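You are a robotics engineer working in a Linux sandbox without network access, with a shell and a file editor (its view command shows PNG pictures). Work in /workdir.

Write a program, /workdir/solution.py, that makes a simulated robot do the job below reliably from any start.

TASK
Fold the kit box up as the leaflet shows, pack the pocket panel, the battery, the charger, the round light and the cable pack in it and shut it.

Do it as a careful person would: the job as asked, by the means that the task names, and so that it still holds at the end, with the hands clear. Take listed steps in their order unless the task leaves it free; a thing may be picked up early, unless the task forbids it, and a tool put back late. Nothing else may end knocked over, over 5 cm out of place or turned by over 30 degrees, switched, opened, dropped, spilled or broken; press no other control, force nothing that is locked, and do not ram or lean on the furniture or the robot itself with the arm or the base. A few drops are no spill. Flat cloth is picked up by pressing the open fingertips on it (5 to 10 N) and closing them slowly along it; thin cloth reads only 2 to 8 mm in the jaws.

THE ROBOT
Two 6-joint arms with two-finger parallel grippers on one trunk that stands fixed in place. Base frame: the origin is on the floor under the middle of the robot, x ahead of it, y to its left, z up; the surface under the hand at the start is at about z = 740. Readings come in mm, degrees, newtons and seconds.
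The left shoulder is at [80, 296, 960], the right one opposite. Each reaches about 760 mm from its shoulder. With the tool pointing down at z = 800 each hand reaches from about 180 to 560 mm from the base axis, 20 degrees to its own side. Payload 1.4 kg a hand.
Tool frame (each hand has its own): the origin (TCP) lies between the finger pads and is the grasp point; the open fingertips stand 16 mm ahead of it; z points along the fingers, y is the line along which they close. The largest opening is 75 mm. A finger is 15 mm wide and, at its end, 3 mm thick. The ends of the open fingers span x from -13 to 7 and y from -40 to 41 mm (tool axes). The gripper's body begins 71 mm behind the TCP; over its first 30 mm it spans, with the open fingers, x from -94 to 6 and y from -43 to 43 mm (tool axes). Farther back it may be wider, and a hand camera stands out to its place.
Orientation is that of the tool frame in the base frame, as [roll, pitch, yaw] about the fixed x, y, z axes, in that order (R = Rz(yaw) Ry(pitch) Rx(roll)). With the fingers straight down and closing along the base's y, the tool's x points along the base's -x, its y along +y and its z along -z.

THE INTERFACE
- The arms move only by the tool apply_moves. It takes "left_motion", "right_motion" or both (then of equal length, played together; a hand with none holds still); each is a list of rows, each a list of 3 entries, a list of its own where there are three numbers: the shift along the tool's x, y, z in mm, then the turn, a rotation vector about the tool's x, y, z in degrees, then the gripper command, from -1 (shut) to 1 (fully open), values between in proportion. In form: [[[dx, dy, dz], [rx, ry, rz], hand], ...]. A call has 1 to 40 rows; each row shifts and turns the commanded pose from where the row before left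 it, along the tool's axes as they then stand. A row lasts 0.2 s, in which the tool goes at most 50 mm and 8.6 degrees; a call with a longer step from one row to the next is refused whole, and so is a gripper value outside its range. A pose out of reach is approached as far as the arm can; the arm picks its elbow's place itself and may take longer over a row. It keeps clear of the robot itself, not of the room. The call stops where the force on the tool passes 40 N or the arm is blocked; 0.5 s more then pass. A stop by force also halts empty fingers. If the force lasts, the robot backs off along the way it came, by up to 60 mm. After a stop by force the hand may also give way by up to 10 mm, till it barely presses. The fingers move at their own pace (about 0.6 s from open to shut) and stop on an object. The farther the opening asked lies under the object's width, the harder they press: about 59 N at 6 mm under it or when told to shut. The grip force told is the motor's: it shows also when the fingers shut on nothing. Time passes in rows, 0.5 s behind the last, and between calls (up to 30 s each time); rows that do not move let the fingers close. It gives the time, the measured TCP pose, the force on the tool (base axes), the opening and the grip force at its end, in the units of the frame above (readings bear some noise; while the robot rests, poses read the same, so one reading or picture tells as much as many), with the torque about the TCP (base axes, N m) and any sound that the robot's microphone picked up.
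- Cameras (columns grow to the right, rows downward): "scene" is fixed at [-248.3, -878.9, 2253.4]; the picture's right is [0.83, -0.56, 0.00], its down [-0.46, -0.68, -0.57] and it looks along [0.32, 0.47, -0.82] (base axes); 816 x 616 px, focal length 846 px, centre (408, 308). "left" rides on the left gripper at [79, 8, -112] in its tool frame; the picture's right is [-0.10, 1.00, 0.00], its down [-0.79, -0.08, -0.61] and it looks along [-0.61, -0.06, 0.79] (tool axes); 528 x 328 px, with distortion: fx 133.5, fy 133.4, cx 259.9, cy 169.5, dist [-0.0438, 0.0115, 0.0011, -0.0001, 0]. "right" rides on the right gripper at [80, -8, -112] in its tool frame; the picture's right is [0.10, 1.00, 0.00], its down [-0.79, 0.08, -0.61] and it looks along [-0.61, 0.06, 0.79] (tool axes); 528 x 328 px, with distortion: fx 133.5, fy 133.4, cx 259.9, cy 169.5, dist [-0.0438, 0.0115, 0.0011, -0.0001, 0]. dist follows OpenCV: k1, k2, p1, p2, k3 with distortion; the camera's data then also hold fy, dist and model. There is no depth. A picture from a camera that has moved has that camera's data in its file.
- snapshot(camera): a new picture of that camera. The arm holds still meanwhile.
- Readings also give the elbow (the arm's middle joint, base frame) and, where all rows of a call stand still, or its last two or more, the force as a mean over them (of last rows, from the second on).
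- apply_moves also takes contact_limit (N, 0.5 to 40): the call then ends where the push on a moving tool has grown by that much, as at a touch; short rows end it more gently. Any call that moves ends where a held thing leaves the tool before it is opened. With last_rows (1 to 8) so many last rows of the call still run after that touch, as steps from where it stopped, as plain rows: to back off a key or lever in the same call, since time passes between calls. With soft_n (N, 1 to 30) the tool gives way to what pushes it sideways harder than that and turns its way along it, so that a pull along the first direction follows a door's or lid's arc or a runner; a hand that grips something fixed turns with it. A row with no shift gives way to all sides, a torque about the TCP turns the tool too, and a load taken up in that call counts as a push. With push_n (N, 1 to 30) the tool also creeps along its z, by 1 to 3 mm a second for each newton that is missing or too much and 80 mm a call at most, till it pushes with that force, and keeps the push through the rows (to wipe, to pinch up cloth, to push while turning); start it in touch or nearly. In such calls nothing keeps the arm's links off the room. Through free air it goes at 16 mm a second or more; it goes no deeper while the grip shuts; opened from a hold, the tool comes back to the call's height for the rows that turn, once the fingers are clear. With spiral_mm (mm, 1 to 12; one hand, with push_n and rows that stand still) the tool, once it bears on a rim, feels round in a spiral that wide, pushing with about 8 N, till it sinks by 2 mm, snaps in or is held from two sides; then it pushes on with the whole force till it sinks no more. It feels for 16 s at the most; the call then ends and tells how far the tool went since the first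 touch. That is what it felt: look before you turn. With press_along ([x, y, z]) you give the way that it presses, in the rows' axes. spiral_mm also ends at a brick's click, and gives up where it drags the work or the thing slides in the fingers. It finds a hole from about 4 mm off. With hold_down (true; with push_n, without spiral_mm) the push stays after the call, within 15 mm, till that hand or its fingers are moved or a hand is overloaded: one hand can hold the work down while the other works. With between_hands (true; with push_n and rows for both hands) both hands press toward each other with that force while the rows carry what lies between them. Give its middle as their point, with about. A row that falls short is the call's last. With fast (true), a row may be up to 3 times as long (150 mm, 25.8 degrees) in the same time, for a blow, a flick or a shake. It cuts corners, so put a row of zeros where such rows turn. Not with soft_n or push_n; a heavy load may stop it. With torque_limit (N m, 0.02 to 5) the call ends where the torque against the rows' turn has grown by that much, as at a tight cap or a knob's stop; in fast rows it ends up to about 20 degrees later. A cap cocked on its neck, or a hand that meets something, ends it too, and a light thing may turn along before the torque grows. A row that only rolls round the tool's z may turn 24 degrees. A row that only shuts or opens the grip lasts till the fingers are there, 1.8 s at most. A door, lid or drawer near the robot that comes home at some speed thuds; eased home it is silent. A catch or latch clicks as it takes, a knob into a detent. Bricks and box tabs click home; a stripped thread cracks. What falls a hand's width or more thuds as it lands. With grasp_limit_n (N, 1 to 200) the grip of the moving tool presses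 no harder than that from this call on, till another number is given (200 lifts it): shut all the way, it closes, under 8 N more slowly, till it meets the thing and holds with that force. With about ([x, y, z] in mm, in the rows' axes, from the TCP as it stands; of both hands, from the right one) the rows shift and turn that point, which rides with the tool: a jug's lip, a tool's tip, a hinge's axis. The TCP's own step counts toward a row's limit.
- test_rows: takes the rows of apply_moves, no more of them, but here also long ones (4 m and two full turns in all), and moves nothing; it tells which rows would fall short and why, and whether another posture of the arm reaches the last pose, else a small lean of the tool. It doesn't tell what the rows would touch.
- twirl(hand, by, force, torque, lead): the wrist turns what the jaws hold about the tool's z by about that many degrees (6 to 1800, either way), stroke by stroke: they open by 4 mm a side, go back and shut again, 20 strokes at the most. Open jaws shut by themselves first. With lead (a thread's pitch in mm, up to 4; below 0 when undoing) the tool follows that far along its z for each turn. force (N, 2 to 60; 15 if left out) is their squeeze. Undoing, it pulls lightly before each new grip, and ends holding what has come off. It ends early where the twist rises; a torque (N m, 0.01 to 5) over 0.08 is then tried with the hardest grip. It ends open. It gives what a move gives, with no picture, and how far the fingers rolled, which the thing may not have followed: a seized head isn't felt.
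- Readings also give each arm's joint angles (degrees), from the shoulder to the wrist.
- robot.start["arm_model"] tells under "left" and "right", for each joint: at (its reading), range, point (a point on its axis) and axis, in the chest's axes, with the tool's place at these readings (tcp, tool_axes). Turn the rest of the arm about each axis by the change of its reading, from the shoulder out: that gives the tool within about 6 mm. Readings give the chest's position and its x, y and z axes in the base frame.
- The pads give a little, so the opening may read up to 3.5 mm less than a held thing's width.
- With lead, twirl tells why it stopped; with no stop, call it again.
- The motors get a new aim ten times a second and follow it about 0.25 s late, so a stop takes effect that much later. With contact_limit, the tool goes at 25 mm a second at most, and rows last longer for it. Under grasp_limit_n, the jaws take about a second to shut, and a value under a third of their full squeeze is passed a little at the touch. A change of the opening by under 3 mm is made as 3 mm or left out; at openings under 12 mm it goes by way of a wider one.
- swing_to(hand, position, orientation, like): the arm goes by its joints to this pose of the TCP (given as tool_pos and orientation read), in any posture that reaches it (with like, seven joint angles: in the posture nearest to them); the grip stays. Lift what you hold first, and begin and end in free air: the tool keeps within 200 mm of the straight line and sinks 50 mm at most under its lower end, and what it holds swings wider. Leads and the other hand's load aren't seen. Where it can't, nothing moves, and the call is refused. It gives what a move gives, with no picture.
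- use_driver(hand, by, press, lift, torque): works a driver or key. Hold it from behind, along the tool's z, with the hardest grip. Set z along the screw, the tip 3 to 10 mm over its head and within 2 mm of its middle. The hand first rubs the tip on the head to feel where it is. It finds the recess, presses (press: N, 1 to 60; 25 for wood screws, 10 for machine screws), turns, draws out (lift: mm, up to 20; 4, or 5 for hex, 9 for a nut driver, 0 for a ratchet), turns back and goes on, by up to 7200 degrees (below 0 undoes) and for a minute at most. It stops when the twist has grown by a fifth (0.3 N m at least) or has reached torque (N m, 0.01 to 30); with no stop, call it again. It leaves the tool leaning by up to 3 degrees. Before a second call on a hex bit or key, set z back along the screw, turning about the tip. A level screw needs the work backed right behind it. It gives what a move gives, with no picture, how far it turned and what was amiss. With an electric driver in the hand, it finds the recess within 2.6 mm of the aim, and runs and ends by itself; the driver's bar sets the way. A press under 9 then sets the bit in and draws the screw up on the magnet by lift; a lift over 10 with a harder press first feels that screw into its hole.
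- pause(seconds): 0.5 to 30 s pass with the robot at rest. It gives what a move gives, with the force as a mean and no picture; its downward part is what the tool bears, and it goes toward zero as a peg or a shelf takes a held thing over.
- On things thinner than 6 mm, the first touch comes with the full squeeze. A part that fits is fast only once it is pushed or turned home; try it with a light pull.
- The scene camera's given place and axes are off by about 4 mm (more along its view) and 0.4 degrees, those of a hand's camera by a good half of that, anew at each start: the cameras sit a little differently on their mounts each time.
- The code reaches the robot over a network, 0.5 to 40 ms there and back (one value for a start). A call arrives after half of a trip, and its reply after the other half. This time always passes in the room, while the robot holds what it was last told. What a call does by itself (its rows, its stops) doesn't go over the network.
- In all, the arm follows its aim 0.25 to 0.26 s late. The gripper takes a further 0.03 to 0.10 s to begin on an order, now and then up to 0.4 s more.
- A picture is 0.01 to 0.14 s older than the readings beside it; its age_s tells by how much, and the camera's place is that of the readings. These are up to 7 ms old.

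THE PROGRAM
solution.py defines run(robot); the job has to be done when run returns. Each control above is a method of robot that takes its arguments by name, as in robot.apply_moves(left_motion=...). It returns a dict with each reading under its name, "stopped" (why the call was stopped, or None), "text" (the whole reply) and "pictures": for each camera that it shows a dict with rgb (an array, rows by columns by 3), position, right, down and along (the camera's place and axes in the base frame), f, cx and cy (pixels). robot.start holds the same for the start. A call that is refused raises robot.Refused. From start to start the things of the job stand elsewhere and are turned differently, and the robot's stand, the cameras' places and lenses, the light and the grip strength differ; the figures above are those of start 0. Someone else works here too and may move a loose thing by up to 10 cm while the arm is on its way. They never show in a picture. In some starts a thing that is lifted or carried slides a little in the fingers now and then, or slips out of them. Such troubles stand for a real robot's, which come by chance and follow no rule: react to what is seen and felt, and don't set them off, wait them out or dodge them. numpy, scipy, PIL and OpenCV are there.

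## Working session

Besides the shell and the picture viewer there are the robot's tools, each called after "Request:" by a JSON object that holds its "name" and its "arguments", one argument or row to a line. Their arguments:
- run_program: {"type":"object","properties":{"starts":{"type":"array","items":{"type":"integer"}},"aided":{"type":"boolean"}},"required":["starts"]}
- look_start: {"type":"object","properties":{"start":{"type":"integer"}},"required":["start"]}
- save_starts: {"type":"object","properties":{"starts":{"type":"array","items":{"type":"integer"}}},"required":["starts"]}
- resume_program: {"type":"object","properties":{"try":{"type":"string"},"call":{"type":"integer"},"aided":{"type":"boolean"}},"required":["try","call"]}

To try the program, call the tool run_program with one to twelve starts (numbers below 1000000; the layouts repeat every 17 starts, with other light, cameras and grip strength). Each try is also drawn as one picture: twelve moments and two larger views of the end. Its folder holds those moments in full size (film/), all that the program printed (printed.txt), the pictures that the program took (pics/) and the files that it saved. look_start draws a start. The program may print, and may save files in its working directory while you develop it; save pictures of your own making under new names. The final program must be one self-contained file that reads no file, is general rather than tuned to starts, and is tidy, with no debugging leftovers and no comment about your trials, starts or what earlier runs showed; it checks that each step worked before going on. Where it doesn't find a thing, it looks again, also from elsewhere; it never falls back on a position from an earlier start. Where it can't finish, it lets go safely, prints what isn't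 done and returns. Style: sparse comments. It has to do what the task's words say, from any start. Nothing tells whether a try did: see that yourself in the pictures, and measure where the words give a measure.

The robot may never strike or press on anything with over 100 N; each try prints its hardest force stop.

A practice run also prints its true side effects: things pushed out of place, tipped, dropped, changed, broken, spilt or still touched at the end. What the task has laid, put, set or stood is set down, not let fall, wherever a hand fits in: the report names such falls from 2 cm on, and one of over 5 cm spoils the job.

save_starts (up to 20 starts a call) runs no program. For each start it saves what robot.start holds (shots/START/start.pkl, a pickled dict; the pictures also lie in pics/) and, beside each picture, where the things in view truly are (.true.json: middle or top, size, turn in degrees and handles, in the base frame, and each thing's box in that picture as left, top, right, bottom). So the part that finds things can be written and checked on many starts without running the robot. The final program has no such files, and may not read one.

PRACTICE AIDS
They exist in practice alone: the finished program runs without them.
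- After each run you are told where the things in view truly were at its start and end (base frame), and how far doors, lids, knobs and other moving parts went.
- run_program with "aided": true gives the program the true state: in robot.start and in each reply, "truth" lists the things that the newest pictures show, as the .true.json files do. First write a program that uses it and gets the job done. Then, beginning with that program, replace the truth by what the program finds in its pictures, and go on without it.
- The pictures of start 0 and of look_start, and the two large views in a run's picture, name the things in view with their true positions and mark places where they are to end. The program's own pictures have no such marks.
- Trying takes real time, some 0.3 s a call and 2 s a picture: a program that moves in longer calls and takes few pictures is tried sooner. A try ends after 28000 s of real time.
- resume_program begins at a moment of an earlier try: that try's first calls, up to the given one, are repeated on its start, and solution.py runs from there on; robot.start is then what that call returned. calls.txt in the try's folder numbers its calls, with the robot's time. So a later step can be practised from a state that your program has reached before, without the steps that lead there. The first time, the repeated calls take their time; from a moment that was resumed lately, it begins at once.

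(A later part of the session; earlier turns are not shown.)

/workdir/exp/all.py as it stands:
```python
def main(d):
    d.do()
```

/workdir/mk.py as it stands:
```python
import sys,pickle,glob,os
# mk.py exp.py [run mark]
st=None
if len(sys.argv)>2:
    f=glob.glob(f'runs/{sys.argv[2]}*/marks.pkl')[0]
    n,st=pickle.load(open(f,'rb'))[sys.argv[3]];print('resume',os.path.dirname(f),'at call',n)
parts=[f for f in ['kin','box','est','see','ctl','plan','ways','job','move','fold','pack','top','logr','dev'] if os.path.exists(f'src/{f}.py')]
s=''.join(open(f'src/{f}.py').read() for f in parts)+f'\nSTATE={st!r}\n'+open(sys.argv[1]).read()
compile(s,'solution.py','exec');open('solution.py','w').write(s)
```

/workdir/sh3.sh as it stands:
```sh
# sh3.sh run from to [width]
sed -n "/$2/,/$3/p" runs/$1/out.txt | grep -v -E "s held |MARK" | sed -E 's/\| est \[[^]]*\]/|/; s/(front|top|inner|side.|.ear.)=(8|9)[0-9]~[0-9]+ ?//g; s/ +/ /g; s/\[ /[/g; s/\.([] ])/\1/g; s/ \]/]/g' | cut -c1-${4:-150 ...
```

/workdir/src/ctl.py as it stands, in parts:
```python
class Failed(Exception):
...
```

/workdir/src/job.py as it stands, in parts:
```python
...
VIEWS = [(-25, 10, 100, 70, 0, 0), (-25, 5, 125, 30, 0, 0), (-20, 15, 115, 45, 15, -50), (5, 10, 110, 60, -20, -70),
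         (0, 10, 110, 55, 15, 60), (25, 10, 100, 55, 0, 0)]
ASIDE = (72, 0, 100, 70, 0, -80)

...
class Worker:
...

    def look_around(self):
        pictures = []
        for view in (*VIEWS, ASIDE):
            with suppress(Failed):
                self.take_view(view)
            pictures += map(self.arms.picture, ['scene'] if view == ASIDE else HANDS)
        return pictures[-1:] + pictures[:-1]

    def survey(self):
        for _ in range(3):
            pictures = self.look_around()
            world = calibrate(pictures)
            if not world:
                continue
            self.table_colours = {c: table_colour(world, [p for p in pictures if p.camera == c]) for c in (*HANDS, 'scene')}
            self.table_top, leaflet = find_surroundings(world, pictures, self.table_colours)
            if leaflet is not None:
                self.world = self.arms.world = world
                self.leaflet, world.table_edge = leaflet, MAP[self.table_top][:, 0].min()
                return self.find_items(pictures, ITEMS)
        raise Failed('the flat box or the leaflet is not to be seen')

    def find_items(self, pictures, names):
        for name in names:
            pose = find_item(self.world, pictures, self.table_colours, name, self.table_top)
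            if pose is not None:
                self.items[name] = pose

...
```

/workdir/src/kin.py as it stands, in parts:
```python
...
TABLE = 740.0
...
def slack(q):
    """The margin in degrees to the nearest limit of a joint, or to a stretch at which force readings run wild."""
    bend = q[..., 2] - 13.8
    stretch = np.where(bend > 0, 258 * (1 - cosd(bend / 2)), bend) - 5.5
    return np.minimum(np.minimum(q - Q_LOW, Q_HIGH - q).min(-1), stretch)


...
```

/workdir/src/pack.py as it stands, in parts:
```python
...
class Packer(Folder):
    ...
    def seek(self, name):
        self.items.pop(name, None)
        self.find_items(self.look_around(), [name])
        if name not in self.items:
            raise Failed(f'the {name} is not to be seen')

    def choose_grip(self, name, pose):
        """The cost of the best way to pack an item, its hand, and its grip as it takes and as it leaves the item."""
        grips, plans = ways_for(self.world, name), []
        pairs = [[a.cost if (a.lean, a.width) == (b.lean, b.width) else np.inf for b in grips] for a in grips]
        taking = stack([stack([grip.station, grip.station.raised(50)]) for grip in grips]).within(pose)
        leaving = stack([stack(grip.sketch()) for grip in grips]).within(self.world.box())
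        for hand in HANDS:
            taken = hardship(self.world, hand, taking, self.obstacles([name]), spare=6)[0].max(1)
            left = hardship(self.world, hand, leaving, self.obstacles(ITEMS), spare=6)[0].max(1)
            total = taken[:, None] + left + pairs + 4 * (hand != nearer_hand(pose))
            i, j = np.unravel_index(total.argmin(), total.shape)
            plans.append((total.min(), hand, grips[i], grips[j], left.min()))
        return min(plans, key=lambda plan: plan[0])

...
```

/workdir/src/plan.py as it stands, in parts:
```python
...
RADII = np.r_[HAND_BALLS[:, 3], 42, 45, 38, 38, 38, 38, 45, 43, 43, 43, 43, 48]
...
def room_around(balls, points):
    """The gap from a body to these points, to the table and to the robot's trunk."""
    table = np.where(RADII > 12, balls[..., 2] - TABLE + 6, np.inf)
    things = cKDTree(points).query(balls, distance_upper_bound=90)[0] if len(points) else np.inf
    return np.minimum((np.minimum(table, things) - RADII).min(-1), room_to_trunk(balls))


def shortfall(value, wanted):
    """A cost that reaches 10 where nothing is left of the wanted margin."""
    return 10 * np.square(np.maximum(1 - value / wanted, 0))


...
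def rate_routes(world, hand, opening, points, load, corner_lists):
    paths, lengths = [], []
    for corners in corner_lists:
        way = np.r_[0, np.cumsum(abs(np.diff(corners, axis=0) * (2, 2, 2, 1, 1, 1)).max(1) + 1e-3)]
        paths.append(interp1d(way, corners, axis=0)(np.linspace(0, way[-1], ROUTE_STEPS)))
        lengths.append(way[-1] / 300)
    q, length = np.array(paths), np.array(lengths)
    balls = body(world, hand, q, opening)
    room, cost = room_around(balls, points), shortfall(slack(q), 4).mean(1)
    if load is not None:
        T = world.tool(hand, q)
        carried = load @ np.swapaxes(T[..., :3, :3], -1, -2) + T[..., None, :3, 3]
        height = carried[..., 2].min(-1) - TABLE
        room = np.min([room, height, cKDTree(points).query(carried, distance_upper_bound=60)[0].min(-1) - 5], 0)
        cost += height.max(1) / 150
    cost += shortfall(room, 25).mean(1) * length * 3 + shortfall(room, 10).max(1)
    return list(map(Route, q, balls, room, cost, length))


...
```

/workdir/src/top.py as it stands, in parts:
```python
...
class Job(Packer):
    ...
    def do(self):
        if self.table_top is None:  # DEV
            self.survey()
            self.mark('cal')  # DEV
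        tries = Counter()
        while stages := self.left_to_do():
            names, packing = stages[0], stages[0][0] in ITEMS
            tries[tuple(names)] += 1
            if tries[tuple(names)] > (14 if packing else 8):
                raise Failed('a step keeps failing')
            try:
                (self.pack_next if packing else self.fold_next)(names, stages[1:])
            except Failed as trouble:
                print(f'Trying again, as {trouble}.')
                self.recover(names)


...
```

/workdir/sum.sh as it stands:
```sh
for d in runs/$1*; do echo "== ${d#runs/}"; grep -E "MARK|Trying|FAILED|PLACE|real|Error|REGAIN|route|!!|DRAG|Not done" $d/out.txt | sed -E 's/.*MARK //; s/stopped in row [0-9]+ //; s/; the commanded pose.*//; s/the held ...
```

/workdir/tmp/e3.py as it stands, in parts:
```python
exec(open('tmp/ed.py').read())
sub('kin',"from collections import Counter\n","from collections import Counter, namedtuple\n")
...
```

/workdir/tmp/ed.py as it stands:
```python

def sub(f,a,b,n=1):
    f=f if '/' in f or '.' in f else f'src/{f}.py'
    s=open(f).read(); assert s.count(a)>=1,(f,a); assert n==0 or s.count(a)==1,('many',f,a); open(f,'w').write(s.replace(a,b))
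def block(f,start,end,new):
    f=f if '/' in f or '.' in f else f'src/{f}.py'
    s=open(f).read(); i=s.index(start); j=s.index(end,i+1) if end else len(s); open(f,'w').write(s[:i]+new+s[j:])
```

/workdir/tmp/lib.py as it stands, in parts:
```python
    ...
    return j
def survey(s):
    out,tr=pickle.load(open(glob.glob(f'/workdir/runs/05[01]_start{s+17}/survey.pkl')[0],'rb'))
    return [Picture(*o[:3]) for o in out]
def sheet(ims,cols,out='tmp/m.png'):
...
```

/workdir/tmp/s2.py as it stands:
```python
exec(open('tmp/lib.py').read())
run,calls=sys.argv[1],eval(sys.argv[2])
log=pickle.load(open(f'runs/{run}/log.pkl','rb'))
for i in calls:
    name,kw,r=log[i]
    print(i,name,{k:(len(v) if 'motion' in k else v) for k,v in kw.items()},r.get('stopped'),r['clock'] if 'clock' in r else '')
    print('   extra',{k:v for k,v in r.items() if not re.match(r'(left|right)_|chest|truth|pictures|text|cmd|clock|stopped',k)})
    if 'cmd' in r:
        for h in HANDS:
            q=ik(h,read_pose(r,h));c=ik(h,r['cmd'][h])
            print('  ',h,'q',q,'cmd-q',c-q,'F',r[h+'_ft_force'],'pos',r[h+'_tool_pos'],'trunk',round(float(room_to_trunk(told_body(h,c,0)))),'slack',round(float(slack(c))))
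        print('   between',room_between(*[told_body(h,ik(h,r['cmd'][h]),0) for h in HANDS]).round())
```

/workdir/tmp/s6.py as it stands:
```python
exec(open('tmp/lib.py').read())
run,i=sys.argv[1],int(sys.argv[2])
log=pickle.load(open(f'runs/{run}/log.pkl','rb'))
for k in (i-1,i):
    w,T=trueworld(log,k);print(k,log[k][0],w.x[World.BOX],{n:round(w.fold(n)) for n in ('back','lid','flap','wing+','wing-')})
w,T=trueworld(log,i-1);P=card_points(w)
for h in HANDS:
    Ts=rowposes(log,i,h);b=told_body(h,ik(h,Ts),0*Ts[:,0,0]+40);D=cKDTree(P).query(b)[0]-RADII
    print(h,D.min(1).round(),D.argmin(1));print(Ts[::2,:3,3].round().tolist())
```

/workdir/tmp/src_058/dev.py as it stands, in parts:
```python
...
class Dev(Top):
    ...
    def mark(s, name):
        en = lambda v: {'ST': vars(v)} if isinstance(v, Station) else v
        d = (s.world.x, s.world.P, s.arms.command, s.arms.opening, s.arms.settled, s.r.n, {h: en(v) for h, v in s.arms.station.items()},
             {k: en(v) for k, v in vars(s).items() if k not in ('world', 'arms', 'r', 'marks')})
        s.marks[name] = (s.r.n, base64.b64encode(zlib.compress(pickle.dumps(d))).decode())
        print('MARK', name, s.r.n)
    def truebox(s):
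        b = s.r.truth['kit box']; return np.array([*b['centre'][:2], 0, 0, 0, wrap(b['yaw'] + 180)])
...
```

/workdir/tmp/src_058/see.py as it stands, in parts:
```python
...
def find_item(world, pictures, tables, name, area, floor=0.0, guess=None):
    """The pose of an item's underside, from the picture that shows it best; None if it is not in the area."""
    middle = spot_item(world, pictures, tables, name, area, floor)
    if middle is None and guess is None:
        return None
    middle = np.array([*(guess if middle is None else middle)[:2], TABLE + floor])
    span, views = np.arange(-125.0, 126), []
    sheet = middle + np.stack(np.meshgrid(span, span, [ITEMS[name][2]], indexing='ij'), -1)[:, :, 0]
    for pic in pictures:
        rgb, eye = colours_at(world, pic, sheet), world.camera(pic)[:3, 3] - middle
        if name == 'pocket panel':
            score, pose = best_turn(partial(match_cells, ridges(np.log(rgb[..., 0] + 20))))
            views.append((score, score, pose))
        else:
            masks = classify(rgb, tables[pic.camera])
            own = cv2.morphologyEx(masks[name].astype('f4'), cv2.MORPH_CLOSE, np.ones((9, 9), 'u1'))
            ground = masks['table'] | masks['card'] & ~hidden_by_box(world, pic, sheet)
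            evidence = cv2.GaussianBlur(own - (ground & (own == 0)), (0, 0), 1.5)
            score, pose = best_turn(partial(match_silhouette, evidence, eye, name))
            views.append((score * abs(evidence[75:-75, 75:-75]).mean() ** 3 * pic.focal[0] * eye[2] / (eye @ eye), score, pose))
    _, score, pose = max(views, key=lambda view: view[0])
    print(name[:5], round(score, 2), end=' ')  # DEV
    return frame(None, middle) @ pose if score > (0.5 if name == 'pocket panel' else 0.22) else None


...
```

```bash
cd /workdir && python3 tmp/s6.py 060_start74 298; python3 tmp/s2.py 060_start74 "[298]" | grep -v -E "extra|right q"; sh sh3.sh 060_start74 "PLAN lid" "s hold" 170; head -1 runs/060_start74/out.txt;  sh sh3.sh 060_start65 "GRIP batt" "lifted" 170; head -qn1 runs/059*/out.txt runs/060*/out.txt | cut -d' ' -f8-
```

```text
297 snapshot [348. -99.   0.   0.   0. 188.] {'back': 40, 'lid': 7, 'flap': 70, 'wing+': 94, 'wing-': 95}
298 apply_moves [348. -99.   0.   0.   0. 188.] {'back': 40, 'lid': 7, 'flap': 70, 'wing+': 94, 'wing-': 95}
left [ 63.  54.  38.  21.  13.  15.  12.  19.  33.  32.  46.  67.  98. 130. 147. 130. 113.  85.  54.  35.  37.  48.  56.  61.  59.  53.  46.  39.  29.  15.   9.   6.] [ 2  2  2  2  2  2  5  6  7  8  8  8 11 11  2  2  2  8  8  8  8 11 11  8  8  8  8  8  7  5  5  5]
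[[343.0, -64.0, 837.0], [375.0, -32.0, 851.0], [414.0, 18.0, 872.0], [444.0, 72.0, 893.0], [469.0, 154.0, 919.0], [448.0, 245.0, 905.0], [407.0, 328.0, 891.0], [342.0, 403.0, 880.0], [337.0, 324.0, 845.0], [343.0, 231.0, 853.0], [368.0, 196.0, 811.0], [387.0, 180.0, 760.0], [394.0, 164.0, 744.0], [391.0, 138.0, 752.0], [376.0, 114.0, 769.0], [353.0, 99.0, 787.0]]
right [219. 219. 219. 219. 219. 218. 216. 210. 203. 196. 190. 183. 176. 168. 160. 148. 138. 129. 119. 110. 102.  94.  88.  83.  80.  77.  75.  72.  69.  67.  66.  65.] [32 32 32 32 32 32 13 13 13 13 13 13 13 13 13 13 13 13 13 13 13 13  5  5  5  5  5  5  5  5  5  5]
[[309.0, -416.0, 952.0], [314.0, -409.0, 949.0], [320.0, -400.0, 944.0], [326.0, -390.0, 940.0], [334.0, -376.0, 934.0], [342.0, -361.0, 928.0], [349.0, -345.0, 922.0], [357.0, -326.0, 916.0], [367.0, -301.0, 907.0], [375.0, -277.0, 900.0], [381.0, -254.0, 894.0], [386.0, -234.0, 888.0], [388.0, -222.0, 885.0], [389.0, -213.0, 882.0], [391.0, -202.0, 879.0], [392.0, -191.0, 876.0]]
298 apply_moves {'left_motion': 31, 'right_motion': 31, 'fast': True} stopped in row 25 (left hand): the force on the tool passed its limit at 40 N (the readings are from after the stop); the commanded pose is now the measured one 793.3
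   left q [ -2.2  38.8 120.3   6.9 -37.6  19.3] cmd-q [ -4.8   9.   14.8 -53.3 -31.6  24.9] F [-0.3, 0.2, 0.3] pos [391.3, 174.1, 757.0] trunk 65 slack 17
   between 270.0
PLAN lid left -30 flip 1 lean 0 cost 1.0 [0 1 30 -30 89]
!! 298 stopped in row 25 (left hand): the force on the tool passed its limit at 40 N (the readings are from after the stop); the commanded pose is now the measured one []
799s look [59, 252, 222] #304 b348,-99,-172 | back=40~1 lid=7~1 flap=70~1 wing+=92~4 wing-=94~1
PLAN lid left 0 flip 1 lean 0 cost 1.2 [0.5 0.2 15 30 89]
810s look [0, 199] #307 b348,-99,-172 | back=40~1 lid=7~1 flap=70~1 wing+=92~4 wing-=94~1
812s hold [-1.8 -2 -1.2] #308 b348,-99,-172 F [-0.9 0 0.9] w0
blank 0.73 324.0 -128.0 -180 0 13 leaflet 0.77 528.0 -8.0 16 pocke 1.18 batte 0.77 charg 0.88 round 0.56 cable 0.92 MARK cal 20
GRIP battery right 1.1 38 0
batte 0.86 668s sight [318 -409 740 109] true [320.0, -412.0, 749.0] -70.0 #254 b405,43,7 F [0.6 -0.8 0.7] w75
670s around [-2.5 -9.6 10.9] #255 b405,43,7 F [1.5 4.9 26.6] w75
Trying again, as a finger came down on the battery.
676s look [99, 216, 237] #261 b405,43,7 | back=34~1 lid=16~1 flap=64~4 wing+=94~1 wing-=94~4
GRIP battery right 0.4 38 0
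batte 0.84 727s sight [342 -467 740 113] true [345.0, -467.0, 749.0] -67.0 #283 b405,43,7 F [-0.9 0.6 0.6] w75
730s around [0.8 1.6 -0.4] #284 b405,43,7 F [-0.3 0 1] w75
734s lifted [-0.4 0.2 -2.6] #285 b405,43,7 F [0.2 -0.6 -1.8] w38
leaflet 0.65 604.0 -24.0 -1 pocke 1.16 batte 0.84 charg 0.89 round 0.46 cable 0.89 MARK cal 20
leaflet 0.77 528.0 -12.0 16 pocke 1.04 batte 0.86 charg 0.89 round 0.58 cable 0.92 MARK cal 20
leaflet 0.8 632.0 44.0 13 pocke 1.17 batte 0.93 charg 0.83 round 0.62 cable 0.89 MARK cal 20
leaflet 0.78 604.0 -120.0 -4 pocke 1.05 batte 0.86 charg 0.65 round 0.59 cable 0.91 MARK cal 20
leaflet 0.76 680.0 -80.0 -2 pocke 1.16 batte 0.82 charg 0.88 round 0.48 cable 0.91 MARK cal 20
leaflet 0.78 748.0 96.0 -8 pocke 1.12 batte 0.87 charg 0.9 round 0.55 cable 0.91 MARK cal 20
leaflet 0.78 692.0 48.0 5 pocke 1.09 batte 0.87 charg 0.93 round 0.45 cable 0.91 MARK cal 20
leaflet 0.79 700.0 -36.0 -3 pocke 1.01 batte 0.82 charg 0.84 round 0.51 cable 0.9 MARK cal 20
leaflet 0.76 584.0 -24.0 2 pocke 1.16 batte 0.93 charg 0.84 round 0.39 cable 0.89 MARK cal 20
leaflet 0.8 676.0 -4.0 -2 pocke 0.38 batte 0.89 charg 0.81 round 0.39 cable 0.89 MARK cal 20
leaflet 0.77 704.0 68.0 2 pocke 1.2 batte 0.87 charg 0.87 round 0.49 cable 0.9 MARK cal 20
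leaflet 0.77 528.0 -8.0 16 pocke 1.18 batte 0.77 charg 0.88 round 0.56 cable 0.92 MARK cal 20
```

```bash
cd /workdir && cat > tmp/e4.py <<'E'
exec(open('tmp/ed.py').read())
sub('plan',"""    room, cost = room_around(balls, points), shortfall(slack(q), 4).mean(1)
""","""    room = np.minimum(room_around(balls, points), (balls[..., 2] - RADII).min(-1) - TABLE)
    cost = shortfall(slack(q), 4).mean(1)
""")
sub('see',"(0.5 if name == 'pocket panel' else 0.22)","(0.5 if name == 'pocket panel' and guess is not None else 0.22)")
sub('job',"ASIDE = (","FAR_VIEWS = [(yaw, 40, 70, 55, 0, roll) for yaw, roll in ((-20, 0), (5, -40), (30, 0), (5, 40))]\nASIDE = (")
sub('job',"def look_around(self):","def look_around(self, views):")
sub('job',"for view in (*VIEWS, ASIDE):","for view in (*views, ASIDE):")
sub('job',"pictures = self.look_around()","pictures = self.look_around(VIEWS)")
block('pack',"        self.find_items(self.look_around(), [name])","    def choose_grip","""        for views in (VIEWS, FAR_VIEWS):
            self.find_items(self.look_around(views), [name])
            if name in self.items:
                return
        raise Failed(f'the {name} is not to be seen')

""")
sub('top',"""        if self.table_top is None:  # DEV
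            self.survey()
            self.mark('cal')  # DEV
""","""        self.survey()
        self.mark('cal')  # DEV
""")
sub('dev',"    def truebox(s):","    def survey(s):\n        if s.table_top is None: super().survey()\n    def truebox(s):")
E
python3 tmp/e4.py && python3 mk.py exp/all.py
```

```text
(no output)
```

Request:
{"name": "run_program", "arguments": {
  "starts": [86,91,70,73,75,77],
  "aided": true
}}

```text
start 86: the program ran to its end; ended at 852 s after 327 calls; force stops 0; side effects: none; picture: runs/061_start86/film.png
truly, at the start (base frame, mm): kit box middle [459.0, 45.0, 741.0], turned 162.0 degrees; pocket panel middle [685.0, -296.0, 748.0], turned -27.0 degrees; kit box inside top [459.0, 43.0, 743.0], turned 162.0 degrees; battery middle [479.0, -503.0, 749.0], turned 75.0 degrees; charger middle [672.0, 298.0, 749.0], turned 32.0 degrees; round light middle [516.0, 393.0, 749.0], turned 165.0 degrees; cable pack middle [565.0, 468.0, 749.0], turned 86.0 degrees; kit box right front ear middle [375.0, 197.0, 741.0], turned to -0.0 degrees (shut 90.0, open 0.0); kit box right side middle [338.0, 85.0, 741.0], turned to 0.0 degrees (shut 90.0, open 0.0); kit box lid flap middle [352.0, -277.0, 741.0], turned to 0.0 degrees (shut 90.0, open 0.0); kit box right back ear middle [301.0, -26.0, 741.0], turned to 0.0 degrees (shut 90.0, open 0.0); kit box front wall middle [497.0, 157.0, 741.0], turned to -0.0 degrees (shut 90.0, open 0.0); kit box wall top middle [506.0, 186.0, 741.0], turned to -0.0 degrees (shut 90.0, open 0.0); kit box inner wall middle [515.0, 214.0, 741.0], turned to -0.0 degrees (shut 90.0, open 0.0); kit box back wall middle [422.0, -67.0, 741.0], turned to -0.0 degrees (shut 90.0,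 open 0.0); kit box lid middle [387.0, -174.0, 741.0], turned to -0.0 degrees (shut 90.0, open 0.0)
truly, at the end (base frame, mm): kit box middle [370.0, 52.0, 741.0], turned -171.0 degrees; pocket panel middle [770.0, -287.0, 748.0], turned -30.0 degrees; kit box inside top [370.0, 50.0, 743.0], turned -171.0 degrees; battery middle [479.0, -503.0, 749.0], turned 75.0 degrees; charger middle [672.0, 298.0, 749.0], turned 32.0 degrees; round light middle [516.0, 393.0, 749.0], turned 165.0 degrees; cable pack middle [565.0, 468.0, 749.0], turned 86.0 degrees; kit box wall top middle [356.0, 139.0, 795.0], turned to 86.3 degrees (shut 90.0, open 0.0); kit box front wall middle [356.0, 142.0, 768.0], turned to 89.5 degrees (shut 90.0, open 0.0); kit box inner wall middle [357.0, 135.0, 769.0], turned to 93.0 degrees (shut 90.0, open 0.0); kit box right side middle [269.0, 36.0, 768.0], turned to 89.7 degrees (shut 90.0, open 0.0); kit box lid flap middle [406.0, -187.0, 923.0], turned to 65.2 degrees (shut 90.0, open 0.0); kit box left side middle [470.0, 67.0, 768.0], turned to 89.0 degrees (shut 90.0, open 0.0); kit box right lid wing middle [301.0, -139.0, 856.0], turned to 92.9 degrees (shut 90.0, open 0.0); kit box right back ear middle [311.0, -44.0, 768.0], turned to 94.8 degrees (shut 90.0, open 0.0); kit box lid middle [398.0, -137.0, 839.0], turned to 7.5 degrees (shut 90.0, open 0.0)
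truly, parts that move: kit box right front ear turns from 90 (shut) to 0 (open) degrees: -0 at the start, -31.6 to 150.1 on the way, 89.6 at the end; kit box right side turns from 90 (shut) to 0 (open) degrees: 0 at the start, 0 to 147.8 on the way, 89.7 at the end; kit box lid flap turns from 90 (shut) to 0 (open) degrees: 0 at the start, 0 to 116.6 on the way, 65.2 at the end; kit box right back ear turns from 90 (shut) to 0 (open) degrees: 0 at the start, -31.6 to 159.8 on the way, 94.8 at the end; kit box front wall turns from 90 (shut) to 0 (open) degrees: -0 at the start, -2.3 to 90.5 on the way, 89.5 at the end; kit box wall top turns from 90 (shut) to 0 (open) degrees: -0 at the start, -0.3 to 98 on the way, 86.3 at the end; kit box inner wall turns from 90 (shut) to 0 (open) degrees: -0 at the start, -0 to 110.2 on the way, 93 at the end; kit box back wall turns from 90 (shut) to 0 (open) degrees: -0 at the start, -0.4 to 90.6 on the way, 39.8 at the end

start 91: the program ran to its end; ended at 833 s after 351 calls; force stops 0; side effects: none; picture: runs/061_start91/film.png
truly, at the start (base frame, mm): kit box middle [327.0, -120.0, 741.0], turned -2.0 degrees; pocket panel middle [537.0, -484.0, 748.0], turned -35.0 degrees; kit box inside top [327.0, -119.0, 743.0], turned -2.0 degrees; battery middle [361.0, -492.0, 749.0], turned -75.0 degrees; charger middle [435.0, 366.0, 749.0], turned 145.0 degrees; round light middle [265.0, 299.0, 749.0], turned -45.0 degrees; cable pack middle [332.0, 369.0, 749.0], turned -83.0 degrees; kit box lid middle [333.0, 111.0, 741.0], turned to 0.0 degrees (shut 90.0, open 0.0); kit box front wall middle [324.0, -238.0, 741.0], turned to -0.0 degrees (shut 90.0, open 0.0); kit box wall top middle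 [323.0, -268.0, 741.0], turned to -0.0 degrees (shut 90.0, open 0.0); kit box left lid wing middle [216.0, 118.0, 741.0], turned to 0.0 degrees (shut 90.0, open 0.0); kit box lid flap middle [336.0, 219.0, 741.0], turned to 0.0 degrees (shut 90.0, open 0.0); kit box inner wall middle [322.0, -298.0, 741.0], turned to -0.0 degrees (shut 90.0, open 0.0); kit box right front ear middle [452.0, -241.0, 741.0], turned to -0.0 degrees (shut 90.0, open 0.0); kit box back wall middle [330.0, -2.0, 741.0], turned to -0.0 degrees (shut 90.0, open 0.0); kit box right side middle [455.0, -124.0, 741.0], turned to 0.0 degrees (shut 90.0, open 0.0)
truly, at the end (base frame, mm): kit box inside top [365.0, -69.0, 743.0], turned 8.0 degrees; kit box wall top middle [378.0, -158.0, 795.0], turned to 87.7 degrees (shut 90.0, open 0.0); kit box front wall middle [378.0, -162.0, 768.0], turned to 89.5 degrees (shut 90.0, open 0.0); kit box inner wall middle [377.0, -155.0, 769.0], turned to 91.5 degrees (shut 90.0, open 0.0); kit box lid flap middle [377.0, -150.0, 771.0], turned to 87.0 degrees (shut 90.0, open 0.0); kit box left side middle [265.0, -85.0, 768.0], turned to 89.5 degrees (shut 90.0, open 0.0); kit box left lid wing middle [270.0, -80.0, 773.0], turned to 93.1 degrees (shut 90.0, open 0.0); kit box lid middle [365.0, -64.0, 794.0], turned to 92.8 degrees (shut 90.0, open 0.0); kit box right side middle [466.0, -57.0, 768.0], turned to 89.3 degrees (shut 90.0, open 0.0); kit box back wall middle [353.0, 21.0, 768.0], turned to 87.7 degrees (shut 90.0, open 0.0)
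truly, parts that move: kit box lid turns from 90 (shut) to 0 (open) degrees: 0 at the start, -0.1 to 92.8 on the way, 92.8 at the end; kit box front wall turns from 90 (shut) to 0 (open) degrees: -0 at the start, -0 to 90.6 on the way, 89.5 at the end; kit box wall top turns from 90 (shut) to 0 (open) degrees: -0 at the start, -0 to 97.9 on the way, 87.7 at the end; kit box left lid wing turns from 90 (shut) to 0 (open) degrees: 0 at the start, 0 to 158.7 on the way, 93.1 at the end; kit box lid flap turns from 90 (shut) to 0 (open) degrees: 0 at the start, 0 to 120.1 on the way, 87 at the end; kit box inner wall turns from 90 (shut) to 0 (open) degrees: -0 at the start, -0 to 110.5 on the way, 91.5 at the end; kit box right front ear turns from 90 (shut) to 0 (open) degrees: -0 at the start, -30.6 to 149.5 on the way, 89.6 at the end; kit box back wall turns from 90 (shut) to 0 (open) degrees: -0 at the start, -0.6 to 90.6 on the way, 87.7 at the end

start 70: the program ran to its end; ended at 860 s after 383 calls; force stops 0; side effects: none; picture: runs/061_start70/film.png
truly, at the start (base frame, mm): kit box middle [449.0, 128.0, 741.0], turned -172.0 degrees; pocket panel middle [702.0, -287.0, 748.0], turned 114.0 degrees; battery middle [467.0, -313.0, 749.0], turned 8.0 degrees; charger middle [600.0, 473.0, 749.0], turned 151.0 degrees; round light middle [467.0, 512.0, 749.0], turned 149.0 degrees; cable pack middle [373.0, 399.0, 749.0], turned -176.0 degrees; kit box right front ear middle [306.0, 227.0, 741.0], turned to -0.0 degrees (shut 90.0, open 0.0); kit box right back ear middle [337.0, -6.0, 741.0], turned to 0.0 degrees (shut 90.0, open 0.0); kit box front wall middle [433.0, 245.0, 741.0], turned to -0.0 degrees (shut 90.0,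 open 0.0); kit box wall top middle [429.0, 275.0, 741.0], turned to -0.0 degrees (shut 90.0, open 0.0); kit box right side middle [322.0, 111.0, 741.0], turned to 0.0 degrees (shut 90.0, open 0.0); kit box inner wall middle [425.0, 304.0, 741.0], turned to -0.0 degrees (shut 90.0, open 0.0); kit box right lid wing middle [363.0, -121.0, 741.0], turned to 0.0 degrees (shut 90.0, open 0.0); kit box back wall middle [464.0, 11.0, 741.0], turned to -0.0 degrees (shut 90.0, open 0.0); kit box lid middle [480.0, -101.0, 741.0], turned to 0.0 degrees (shut 90.0, open 0.0); kit box left front ear middle [560.0, 262.0, 741.0], turned to -0.0 degrees (shut 90.0, open 0.0)
truly, at the end (base frame, mm): kit box inside top [382.0, 90.0, 743.0], turned -160.0 degrees; kit box wall top middle [351.0, 175.0, 795.0], turned to 86.9 degrees (shut 90.0, open 0.0); kit box front wall middle [349.0, 178.0, 768.0], turned to 89.5 degrees (shut 90.0, open 0.0); kit box lid flap middle [353.0, 167.0, 772.0], turned to 87.2 degrees (shut 90.0, open 0.0); kit box lid middle [384.0, 85.0, 794.0], turned to 92.5 degrees (shut 90.0, open 0.0); kit box left side middle [477.0, 127.0, 768.0], turned to 89.3 degrees (shut 90.0, open 0.0); kit box right lid wing middle [293.0, 56.0, 774.0], turned to 94.5 degrees (shut 90.0, open 0.0); kit box right side middle [286.0, 57.0, 768.0], turned to 89.6 degrees (shut 90.0, open 0.0); kit box right back ear middle [344.0, -16.0, 768.0], turned to 89.5 degrees (shut 90.0, open 0.0)
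truly, parts that move: kit box right front ear turns from 90 (shut) to 0 (open) degrees: -0 at the start, -13 to 149.5 on the way, 89.6 at the end; kit box right back ear turns from 90 (shut) to 0 (open) degrees: 0 at the start, -28 to 159.4 on the way, 89.5 at the end; kit box front wall turns from 90 (shut) to 0 (open) degrees: -0 at the start, -0 to 90.5 on the way, 89.5 at the end; kit box wall top turns from 90 (shut) to 0 (open) degrees: -0 at the start, -0.3 to 97.9 on the way, 86.9 at the end; kit box right side turns from 90 (shut) to 0 (open) degrees: 0 at the start, 0 to 146.9 on the way, 89.6 at the end; kit box inner wall turns from 90 (shut) to 0 (open) degrees: -0 at the start, -0 to 109.2 on the way, 92.3 at the end; kit box right lid wing turns from 90 (shut) to 0 (open) degrees: 0 at the start, 0 to 160.8 on the way, 94.5 at the end; kit box back wall turns from 90 (shut) to 0 (open) degrees: -0 at the start, -3 to 90.6 on the way, 87.6 at the end

start 73: the program ran to its end; ended at 910 s after 362 calls; force stops 0; side effects: none; picture: runs/061_start73/film.png
truly, at the start (base frame, mm): kit box middle [312.0, -6.0, 741.0], turned -177.0 degrees; pocket panel middle [521.0, -407.0, 748.0], turned -94.0 degrees; kit box inside top [312.0, -8.0, 743.0], turned -177.0 degrees; battery middle [522.0, -518.0, 749.0], turned -165.0 degrees; charger middle [213.0, 313.0, 749.0], turned -4.0 degrees; round light middle [395.0, 323.0, 749.0], turned -27.0 degrees; cable pack middle [290.0, 366.0, 749.0], turned -3.0 degrees; kit box wall top middle [305.0, 142.0, 741.0], turned to -0.0 degrees (shut 90.0, open 0.0); kit box front wall middle [306.0, 112.0, 741.0], turned to -0.0 degrees (shut 90.0, open 0.0); kit box inner wall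 middle [303.0, 171.0, 741.0], turned to -0.0 degrees (shut 90.0, open 0.0); kit box left front ear middle [434.0, 117.0, 741.0], turned to -0.0 degrees (shut 90.0, open 0.0); kit box right front ear middle [178.0, 105.0, 741.0], turned to -0.0 degrees (shut 90.0, open 0.0); kit box lid flap middle [328.0, -346.0, 741.0], turned to 0.0 degrees (shut 90.0, open 0.0); kit box left side middle [440.0, 0.0, 741.0], turned to 0.0 degrees (shut 90.0, open 0.0); kit box right side middle [184.0, -12.0, 741.0], turned to 0.0 degrees (shut 90.0, open 0.0); kit box back wall middle [318.0, -124.0, 741.0], turned to -0.0 degrees (shut 90.0, open 0.0)
truly, at the end (base frame, mm): kit box inside top [383.0, 71.0, 743.0], turned 178.0 degrees; kit box wall top middle [386.0, 161.0, 795.0], turned to 85.1 degrees (shut 90.0, open 0.0); kit box front wall middle [386.0, 164.0, 768.0], turned to 89.5 degrees (shut 90.0, open 0.0); kit box inner wall middle [386.0, 157.0, 769.0], turned to 94.1 degrees (shut 90.0, open 0.0); kit box lid flap middle [385.0, 153.0, 773.0], turned to 87.5 degrees (shut 90.0, open 0.0); kit box right side middle [281.0, 76.0, 768.0], turned to 89.3 degrees (shut 90.0, open 0.0); kit box right lid wing middle [287.0, 72.0, 774.0], turned to 92.0 degrees (shut 90.0, open 0.0); kit box lid middle [383.0, 65.0, 795.0], turned to 92.2 degrees (shut 90.0, open 0.0); kit box left side middle [485.0, 69.0, 768.0], turned to 89.3 degrees (shut 90.0, open 0.0); kit box back wall middle [380.0, -20.0, 768.0], turned to 87.7 degrees (shut 90.0, open 0.0); leaflet middle [588.0, -87.0, 873.0], turned -91.0 degrees
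truly, parts that move: kit box wall top turns from 90 (shut) to 0 (open) degrees: -0 at the start, -0.1 to 98.1 on the way, 85.1 at the end; kit box front wall turns from 90 (shut) to 0 (open) degrees: -0 at the start, -5.6 to 90.5 on the way, 89.5 at the end; kit box inner wall turns from 90 (shut) to 0 (open) degrees: -0 at the start, -0 to 109.9 on the way, 94.1 at the end; kit box left front ear turns from 90 (shut) to 0 (open) degrees: -0 at the start, -26.4 to 149.8 on the way, 89.6 at the end; kit box right front ear turns from 90 (shut) to 0 (open) degrees: -0 at the start, -27.9 to 149.5 on the way, 89.6 at the end; kit box lid flap turns from 90 (shut) to 0 (open) degrees: 0 at the start, 0 to 116.1 on the way, 87.5 at the end; kit box left side turns from 90 (shut) to 0 (open) degrees: 0 at the start, 0 to 145.9 on the way, 89.3 at the end; kit box right side turns from 90 (shut) to 0 (open) degrees: 0 at the start, 0 to 147 on the way, 89.3 at the end

start 75: the program ran to its end; ended at 722 s after 309 calls; force stops 0; side effects: none; picture: runs/061_start75/film.png
truly, at the start (base frame, mm): kit box middle [473.0, 50.0, 741.0], turned 179.0 degrees; pocket panel middle [641.0, -399.0, 748.0], turned 122.0 degrees; kit box inside top [473.0, 48.0, 743.0], turned 179.0 degrees; battery middle [412.0, -360.0, 749.0], turned -60.0 degrees; charger middle [467.0, 505.0, 749.0], turned 126.0 degrees; round light middle [622.0, 303.0, 749.0], turned -10.0 degrees; cable pack middle [352.0, 330.0, 749.0], turned -107.0 degrees; kit box right back ear middle [343.0, -65.0, 741.0], turned to 0.0 degrees (shut 90.0, open 0.0); kit box right front ear middle [348.0, 170.0, 741.0], turned to -0.0 degrees (shut 90.0, open 0.0); kit box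 right lid wing middle [350.0, -182.0, 741.0], turned to 0.0 degrees (shut 90.0, open 0.0); kit box inner wall middle [477.0, 227.0, 741.0], turned to -0.0 degrees (shut 90.0, open 0.0); kit box wall top middle [477.0, 198.0, 741.0], turned to -0.0 degrees (shut 90.0, open 0.0); kit box back wall middle [471.0, -68.0, 741.0], turned to -0.0 degrees (shut 90.0, open 0.0); kit box front wall middle [476.0, 168.0, 741.0], turned to -0.0 degrees (shut 90.0, open 0.0); kit box lid middle [468.0, -181.0, 741.0], turned to 0.0 degrees (shut 90.0, open 0.0); kit box right side middle [345.0, 53.0, 741.0], turned to 0.0 degrees (shut 90.0, open 0.0)
truly, at the end (base frame, mm): kit box inside top [364.0, 83.0, 743.0], turned -165.0 degrees; kit box wall top middle [340.0, 171.0, 795.0], turned to 84.8 degrees (shut 90.0, open 0.0); kit box front wall middle [339.0, 174.0, 768.0], turned to 89.5 degrees (shut 90.0, open 0.0); kit box inner wall middle [341.0, 167.0, 769.0], turned to 94.4 degrees (shut 90.0, open 0.0); kit box lid flap middle [342.0, 163.0, 772.0], turned to 87.4 degrees (shut 90.0, open 0.0); kit box lid middle [365.0, 78.0, 794.0], turned to 92.4 degrees (shut 90.0, open 0.0); kit box left side middle [461.0, 112.0, 768.0], turned to 89.3 degrees (shut 90.0, open 0.0); kit box right lid wing middle [271.0, 57.0, 774.0], turned to 93.2 degrees (shut 90.0, open 0.0); kit box right side middle [265.0, 59.0, 768.0], turned to 89.5 degrees (shut 90.0, open 0.0); kit box right back ear middle [316.0, -19.0, 768.0], turned to 89.5 degrees (shut 90.0, open 0.0)
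truly, parts that move: kit box right back ear turns from 90 (shut) to 0 (open) degrees: 0 at the start, -27.9 to 159.6 on the way, 89.5 at the end; kit box right front ear turns from 90 (shut) to 0 (open) degrees: -0 at the start, -27.9 to 149.7 on the way, 89.6 at the end; kit box right lid wing turns from 90 (shut) to 0 (open) degrees: 0 at the start, 0 to 158.7 on the way, 93.2 at the end; kit box inner wall turns from 90 (shut) to 0 (open) degrees: -0 at the start, -0 to 109.3 on the way, 94.4 at the end; kit box wall top turns from 90 (shut) to 0 (open) degrees: -0 at the start, -0 to 98 on the way, 84.8 at the end; kit box back wall turns from 90 (shut) to 0 (open) degrees: -0 at the start, -0.6 to 90.6 on the way, 87.6 at the end; kit box front wall turns from 90 (shut) to 0 (open) degrees: -0 at the start, -0 to 90.5 on the way, 89.5 at the end; kit box lid turns from 90 (shut) to 0 (open) degrees: 0 at the start, -0.8 to 92.4 on the way, 92.4 at the end

start 77: the program ran to its end; ended at 782 s after 327 calls; force stops 0; side effects: none; picture: runs/061_start77/film.png
truly, at the start (base frame, mm): kit box middle [510.0, 133.0, 741.0], turned -176.0 degrees; pocket panel middle [695.0, -396.0, 748.0], turned -93.0 degrees; kit box inside top [510.0, 131.0, 743.0], turned -176.0 degrees; battery middle [415.0, -338.0, 749.0], turned 56.0 degrees; charger middle [569.0, 448.0, 749.0], turned -167.0 degrees; round light middle [387.0, 381.0, 749.0], turned 154.0 degrees; cable pack middle [665.0, 337.0, 749.0], turned -94.0 degrees; kit box right front ear middle [373.0, 241.0, 741.0], turned to -0.0 degrees (shut 90.0, open 0.0); kit box right side middle [382.0, 123.0, 741.0], turned to 0.0 degrees (shut 90.0, open 0.0); kit box right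 back ear middle [391.0, 6.0, 741.0], turned to 0.0 degrees (shut 90.0, open 0.0); kit box right lid wing middle [410.0, -110.0, 741.0], turned to 0.0 degrees (shut 90.0, open 0.0); kit box front wall middle [501.0, 251.0, 741.0], turned to -0.0 degrees (shut 90.0, open 0.0); kit box wall top middle [499.0, 281.0, 741.0], turned to -0.0 degrees (shut 90.0, open 0.0); kit box inner wall middle [497.0, 310.0, 741.0], turned to -0.0 degrees (shut 90.0, open 0.0); kit box back wall middle [518.0, 15.0, 741.0], turned to -0.0 degrees (shut 90.0, open 0.0); kit box lid middle [527.0, -98.0, 741.0], turned to 0.0 degrees (shut 90.0, open 0.0)
truly, at the end (base frame, mm): kit box inside top [381.0, 81.0, 743.0], turned -164.0 degrees; kit box wall top middle [357.0, 168.0, 795.0], turned to 84.7 degrees (shut 90.0, open 0.0); kit box front wall middle [356.0, 171.0, 768.0], turned to 89.5 degrees (shut 90.0, open 0.0); kit box inner wall middle [358.0, 164.0, 769.0], turned to 94.5 degrees (shut 90.0, open 0.0); kit box lid flap middle [359.0, 160.0, 772.0], turned to 87.3 degrees (shut 90.0, open 0.0); kit box lid middle [383.0, 76.0, 794.0], turned to 92.4 degrees (shut 90.0, open 0.0); kit box left side middle [479.0, 110.0, 768.0], turned to 89.3 degrees (shut 90.0, open 0.0); kit box right lid wing middle [289.0, 53.0, 774.0], turned to 91.6 degrees (shut 90.0, open 0.0); kit box right side middle [283.0, 55.0, 768.0], turned to 89.6 degrees (shut 90.0, open 0.0); kit box right back ear middle [335.0, -22.0, 768.0], turned to 89.5 degrees (shut 90.0, open 0.0)
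truly, parts that move: kit box right front ear turns from 90 (shut) to 0 (open) degrees: -0 at the start, -14.2 to 149.8 on the way, 89.6 at the end; kit box right side turns from 90 (shut) to 0 (open) degrees: 0 at the start, 0 to 147.5 on the way, 89.6 at the end; kit box right back ear turns from 90 (shut) to 0 (open) degrees: 0 at the start, -30.3 to 159.9 on the way, 89.5 at the end; kit box right lid wing turns from 90 (shut) to 0 (open) degrees: 0 at the start, 0 to 157 on the way, 91.6 at the end; kit box front wall turns from 90 (shut) to 0 (open) degrees: -0 at the start, -0.2 to 90.5 on the way, 89.5 at the end; kit box wall top turns from 90 (shut) to 0 (open) degrees: -0 at the start, -0.3 to 97.9 on the way, 84.7 at the end; kit box inner wall turns from 90 (shut) to 0 (open) degrees: -0 at the start, -0 to 110.5 on the way, 94.5 at the end; kit box back wall turns from 90 (shut) to 0 (open) degrees: -0 at the start, -0.9 to 90.6 on the way, 87.6 at the end
```

```bash
cd /workdir && sh sum.sh 061
```

```text
== 061_start70
cal 20;PLACE 1 [418 70 32];side+ 49;side- 69;fear+ 80;fear- 91;fear- 102;bear- 113;PLACE 7 [460 210 -24];bear+ 133;PLACE 0 [432 110 -16];!! 156 (left hand): LOST;front 164;TRY the finger slipped over the edge.;wing+ 198;PLACE 2 [376 90 16];wing- 226;flap 244;PLACE 5 [362 90 16];back 268;DRAG right 5.6 [-120];route 7.1 [237 38 2] [ 0 16 0];pocket panel 272;pocket panel 274;pocket panel 287;route 20.3 [316 -4 108] [11 0 0];REGAIN [0, 84] [107, 200] [376 90 20] [];pocket panel 303;battery 316;DRAG left 3.1 [-103.9 -60 0 ];charger 320;charger 333;round light 346;cable pack 348;cable pack 361;lid 383;real 1047 cpu 239;

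== 061_start73
cal 20;side+ 40;PLACE 9 [362 50 -8];PLACE 9 [362 50 -8];PLACE 9 [362 50 -8];side- 87;fear- 98;bear+ 109;bear- 120;bear- 131;PLACE 0 [334 50 -8];fear+ 151;front 176;wing+ 195;PLACE 6 [376 70 0];TRY the finger slipped over the edge.;wing- 238;flap 256;back 271;pocket panel 284;battery 297;DRAG left 2.5 [103.9 -60 0 ];charger 301;charger 314;round light 327;cable pack 340;lid 362;real 1205 cpu 380;

== 061_start75
cal 20;side- 40;PLACE 4 [376 70 -8];side+ 69;fear+ 80;fear- 91;bear+ 102;bear- 113;front 138;wing+ 157;PLACE 2 [362 90 16];wing- 185;flap 203;back 218;DRAG right 3.8 [-103.9 60 0 ];pocket panel 222;pocket panel 235;battery 248;charger 261;round light 274;cable pack 287;lid 309;real 882 cpu 183;

== 061_start77
cal 20;PLACE 1 [418 90 32];side- 49;PLACE 2 [362 90 0];side+ 78;fear+ 89;fear- 100;bear- 111;PLACE 0 [362 70 0];bear+ 131;front 152;wing+ 171;PLACE 3 [376 90 16];wing- 199;flap 217;back 232;DRAG right 5.6 [-103.9 60 0 ];pocket panel 236;pocket panel 249;battery 262;charger 275;round light 288;DRAG left 4.9 [-120];cable pack 292;cable pack 305;lid 327;real 977 cpu 225;

== 061_start86
cal 20;side- 40;PLACE 3 [362 -50 0];side+ 69;fear+ 80;fear- 91;bear+ 102;bear- 113;!! 128 (left hand): LOST;front 135;PLACE 3 [362 -10 0];wing+ 164;PLACE 3 [376 70 16];wing- 192;flap 211;PLACE 6 [362 50 8];back 235;DRAG right 9.3 [-120];pocket panel 239;pocket panel 241;pocket panel 261;DRAG right 113.0 [-120];TRY the pocket panel is out of reach.;DRAG right 112.7 [-120];TRY the pocket panel is out of reach.;DRAG right 112.7 [-120];TRY the pocket panel is out of reach.;DRAG right 112.7 [-120];TRY the pocket panel is out of reach.;DRAG right 112.8 [-120];TRY the pocket panel is out of reach.;DRAG right 112.8 [-120];TRY the pocket panel is out of reach.;DRAG right 112.8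 [-120];TRY the pocket panel is out of reach.;DRAG right 112.8 [-120];TRY the pocket panel is out of reach.;DRAG right 112.8 [-120];TRY the pocket panel is out of reach.;DRAG right 112.7 [-120];TRY the pocket panel is out of

== 061_start91
cal 20;side- 40;PLACE 4 [ 390 -170 -156];side+ 69;fear+ 80;fear- 91;PLACE 1 [ 418 -210 -164];bear+ 111;bear- 122;front 143;PLACE 4 [ 432 -210 -156];wing+ 171;wing- 190;flap 208;PLACE 7 [ 362 -70 -172];back 232;pocket panel 245;!! 250 (right hand): LOST;TRY an arm was held up on its way.;battery 277;battery 290;charger 303;round light 316;cable pack 329;lid 351;real 1068 cpu 259;
```

```bash
cd /workdir; ls; wc -l src/*.py; cat mk.py; cat exp/all.py; cat sum.sh sh3.sh
```

```text
dry.sh
exp
mk.py
mont.py
pics
runs
sh2.sh
sh3.sh
shots
show.sh
solution.py
src
start0
sum.sh
tmp
    30 src/base0.py
    96 src/box.py
   167 src/ctl.py
    53 src/dev.py
   280 src/est.py
   155 src/fold.py
   187 src/job.py
   140 src/kin.py
    33 src/logr.py
   134 src/move.py
   138 src/pack.py
   164 src/plan.py
   178 src/see.py
   106 src/top.py
   276 src/ways.py
  2137 total
import sys,pickle,glob,os
# mk.py exp.py [run mark]
st=None
if len(sys.argv)>2:
    f=glob.glob(f'runs/{sys.argv[2]}*/marks.pkl')[0]
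    n,st=pickle.load(open(f,'rb'))[sys.argv[3]];print('resume',os.path.dirname(f),'at call',n)
parts=[f for f in ['kin','box','est','see','ctl','plan','ways','job','move','fold','pack','top','logr','dev'] if os.path.exists(f'src/{f}.py')]
s=''.join(open(f'src/{f}.py').read() for f in parts)+f'\nSTATE={st!r}\n'+open(sys.argv[1]).read()
compile(s,'solution.py','exec');open('solution.py','w').write(s)
def main(d):
    d.do()
for d in runs/$1*; do echo "== ${d#runs/}"; grep -E "MARK|Trying|FAILED|PLACE|real|Error|REGAIN|route|!!|DRAG|Not done" $d/out.txt | sed -E 's/.*MARK //; s/stopped in row [0-9]+ //; s/; the commanded pose.*//; s/the held thing left the tool/LOST/; s/Trying again, as/TRY/; s/ +/ /g; s/ -?0\.( -?0\.)+//; s/\.([] ])/\1/g' | tr '\n' ';' | cut -c1-${2:-900}; echo; done
# sh3.sh run from to [width]
sed -n "/$2/,/$3/p" runs/$1/out.txt | grep -v -E "s held |MARK" | sed -E 's/\| est \[[^]]*\]/|/; s/(front|top|inner|side.|.ear.)=(8|9)[0-9]~[0-9]+ ?//g; s/ +/ /g; s/\[ /[/g; s/\.([] ])/\1/g; s/ \]/]/g' | cut -c1-${4:-150}
```

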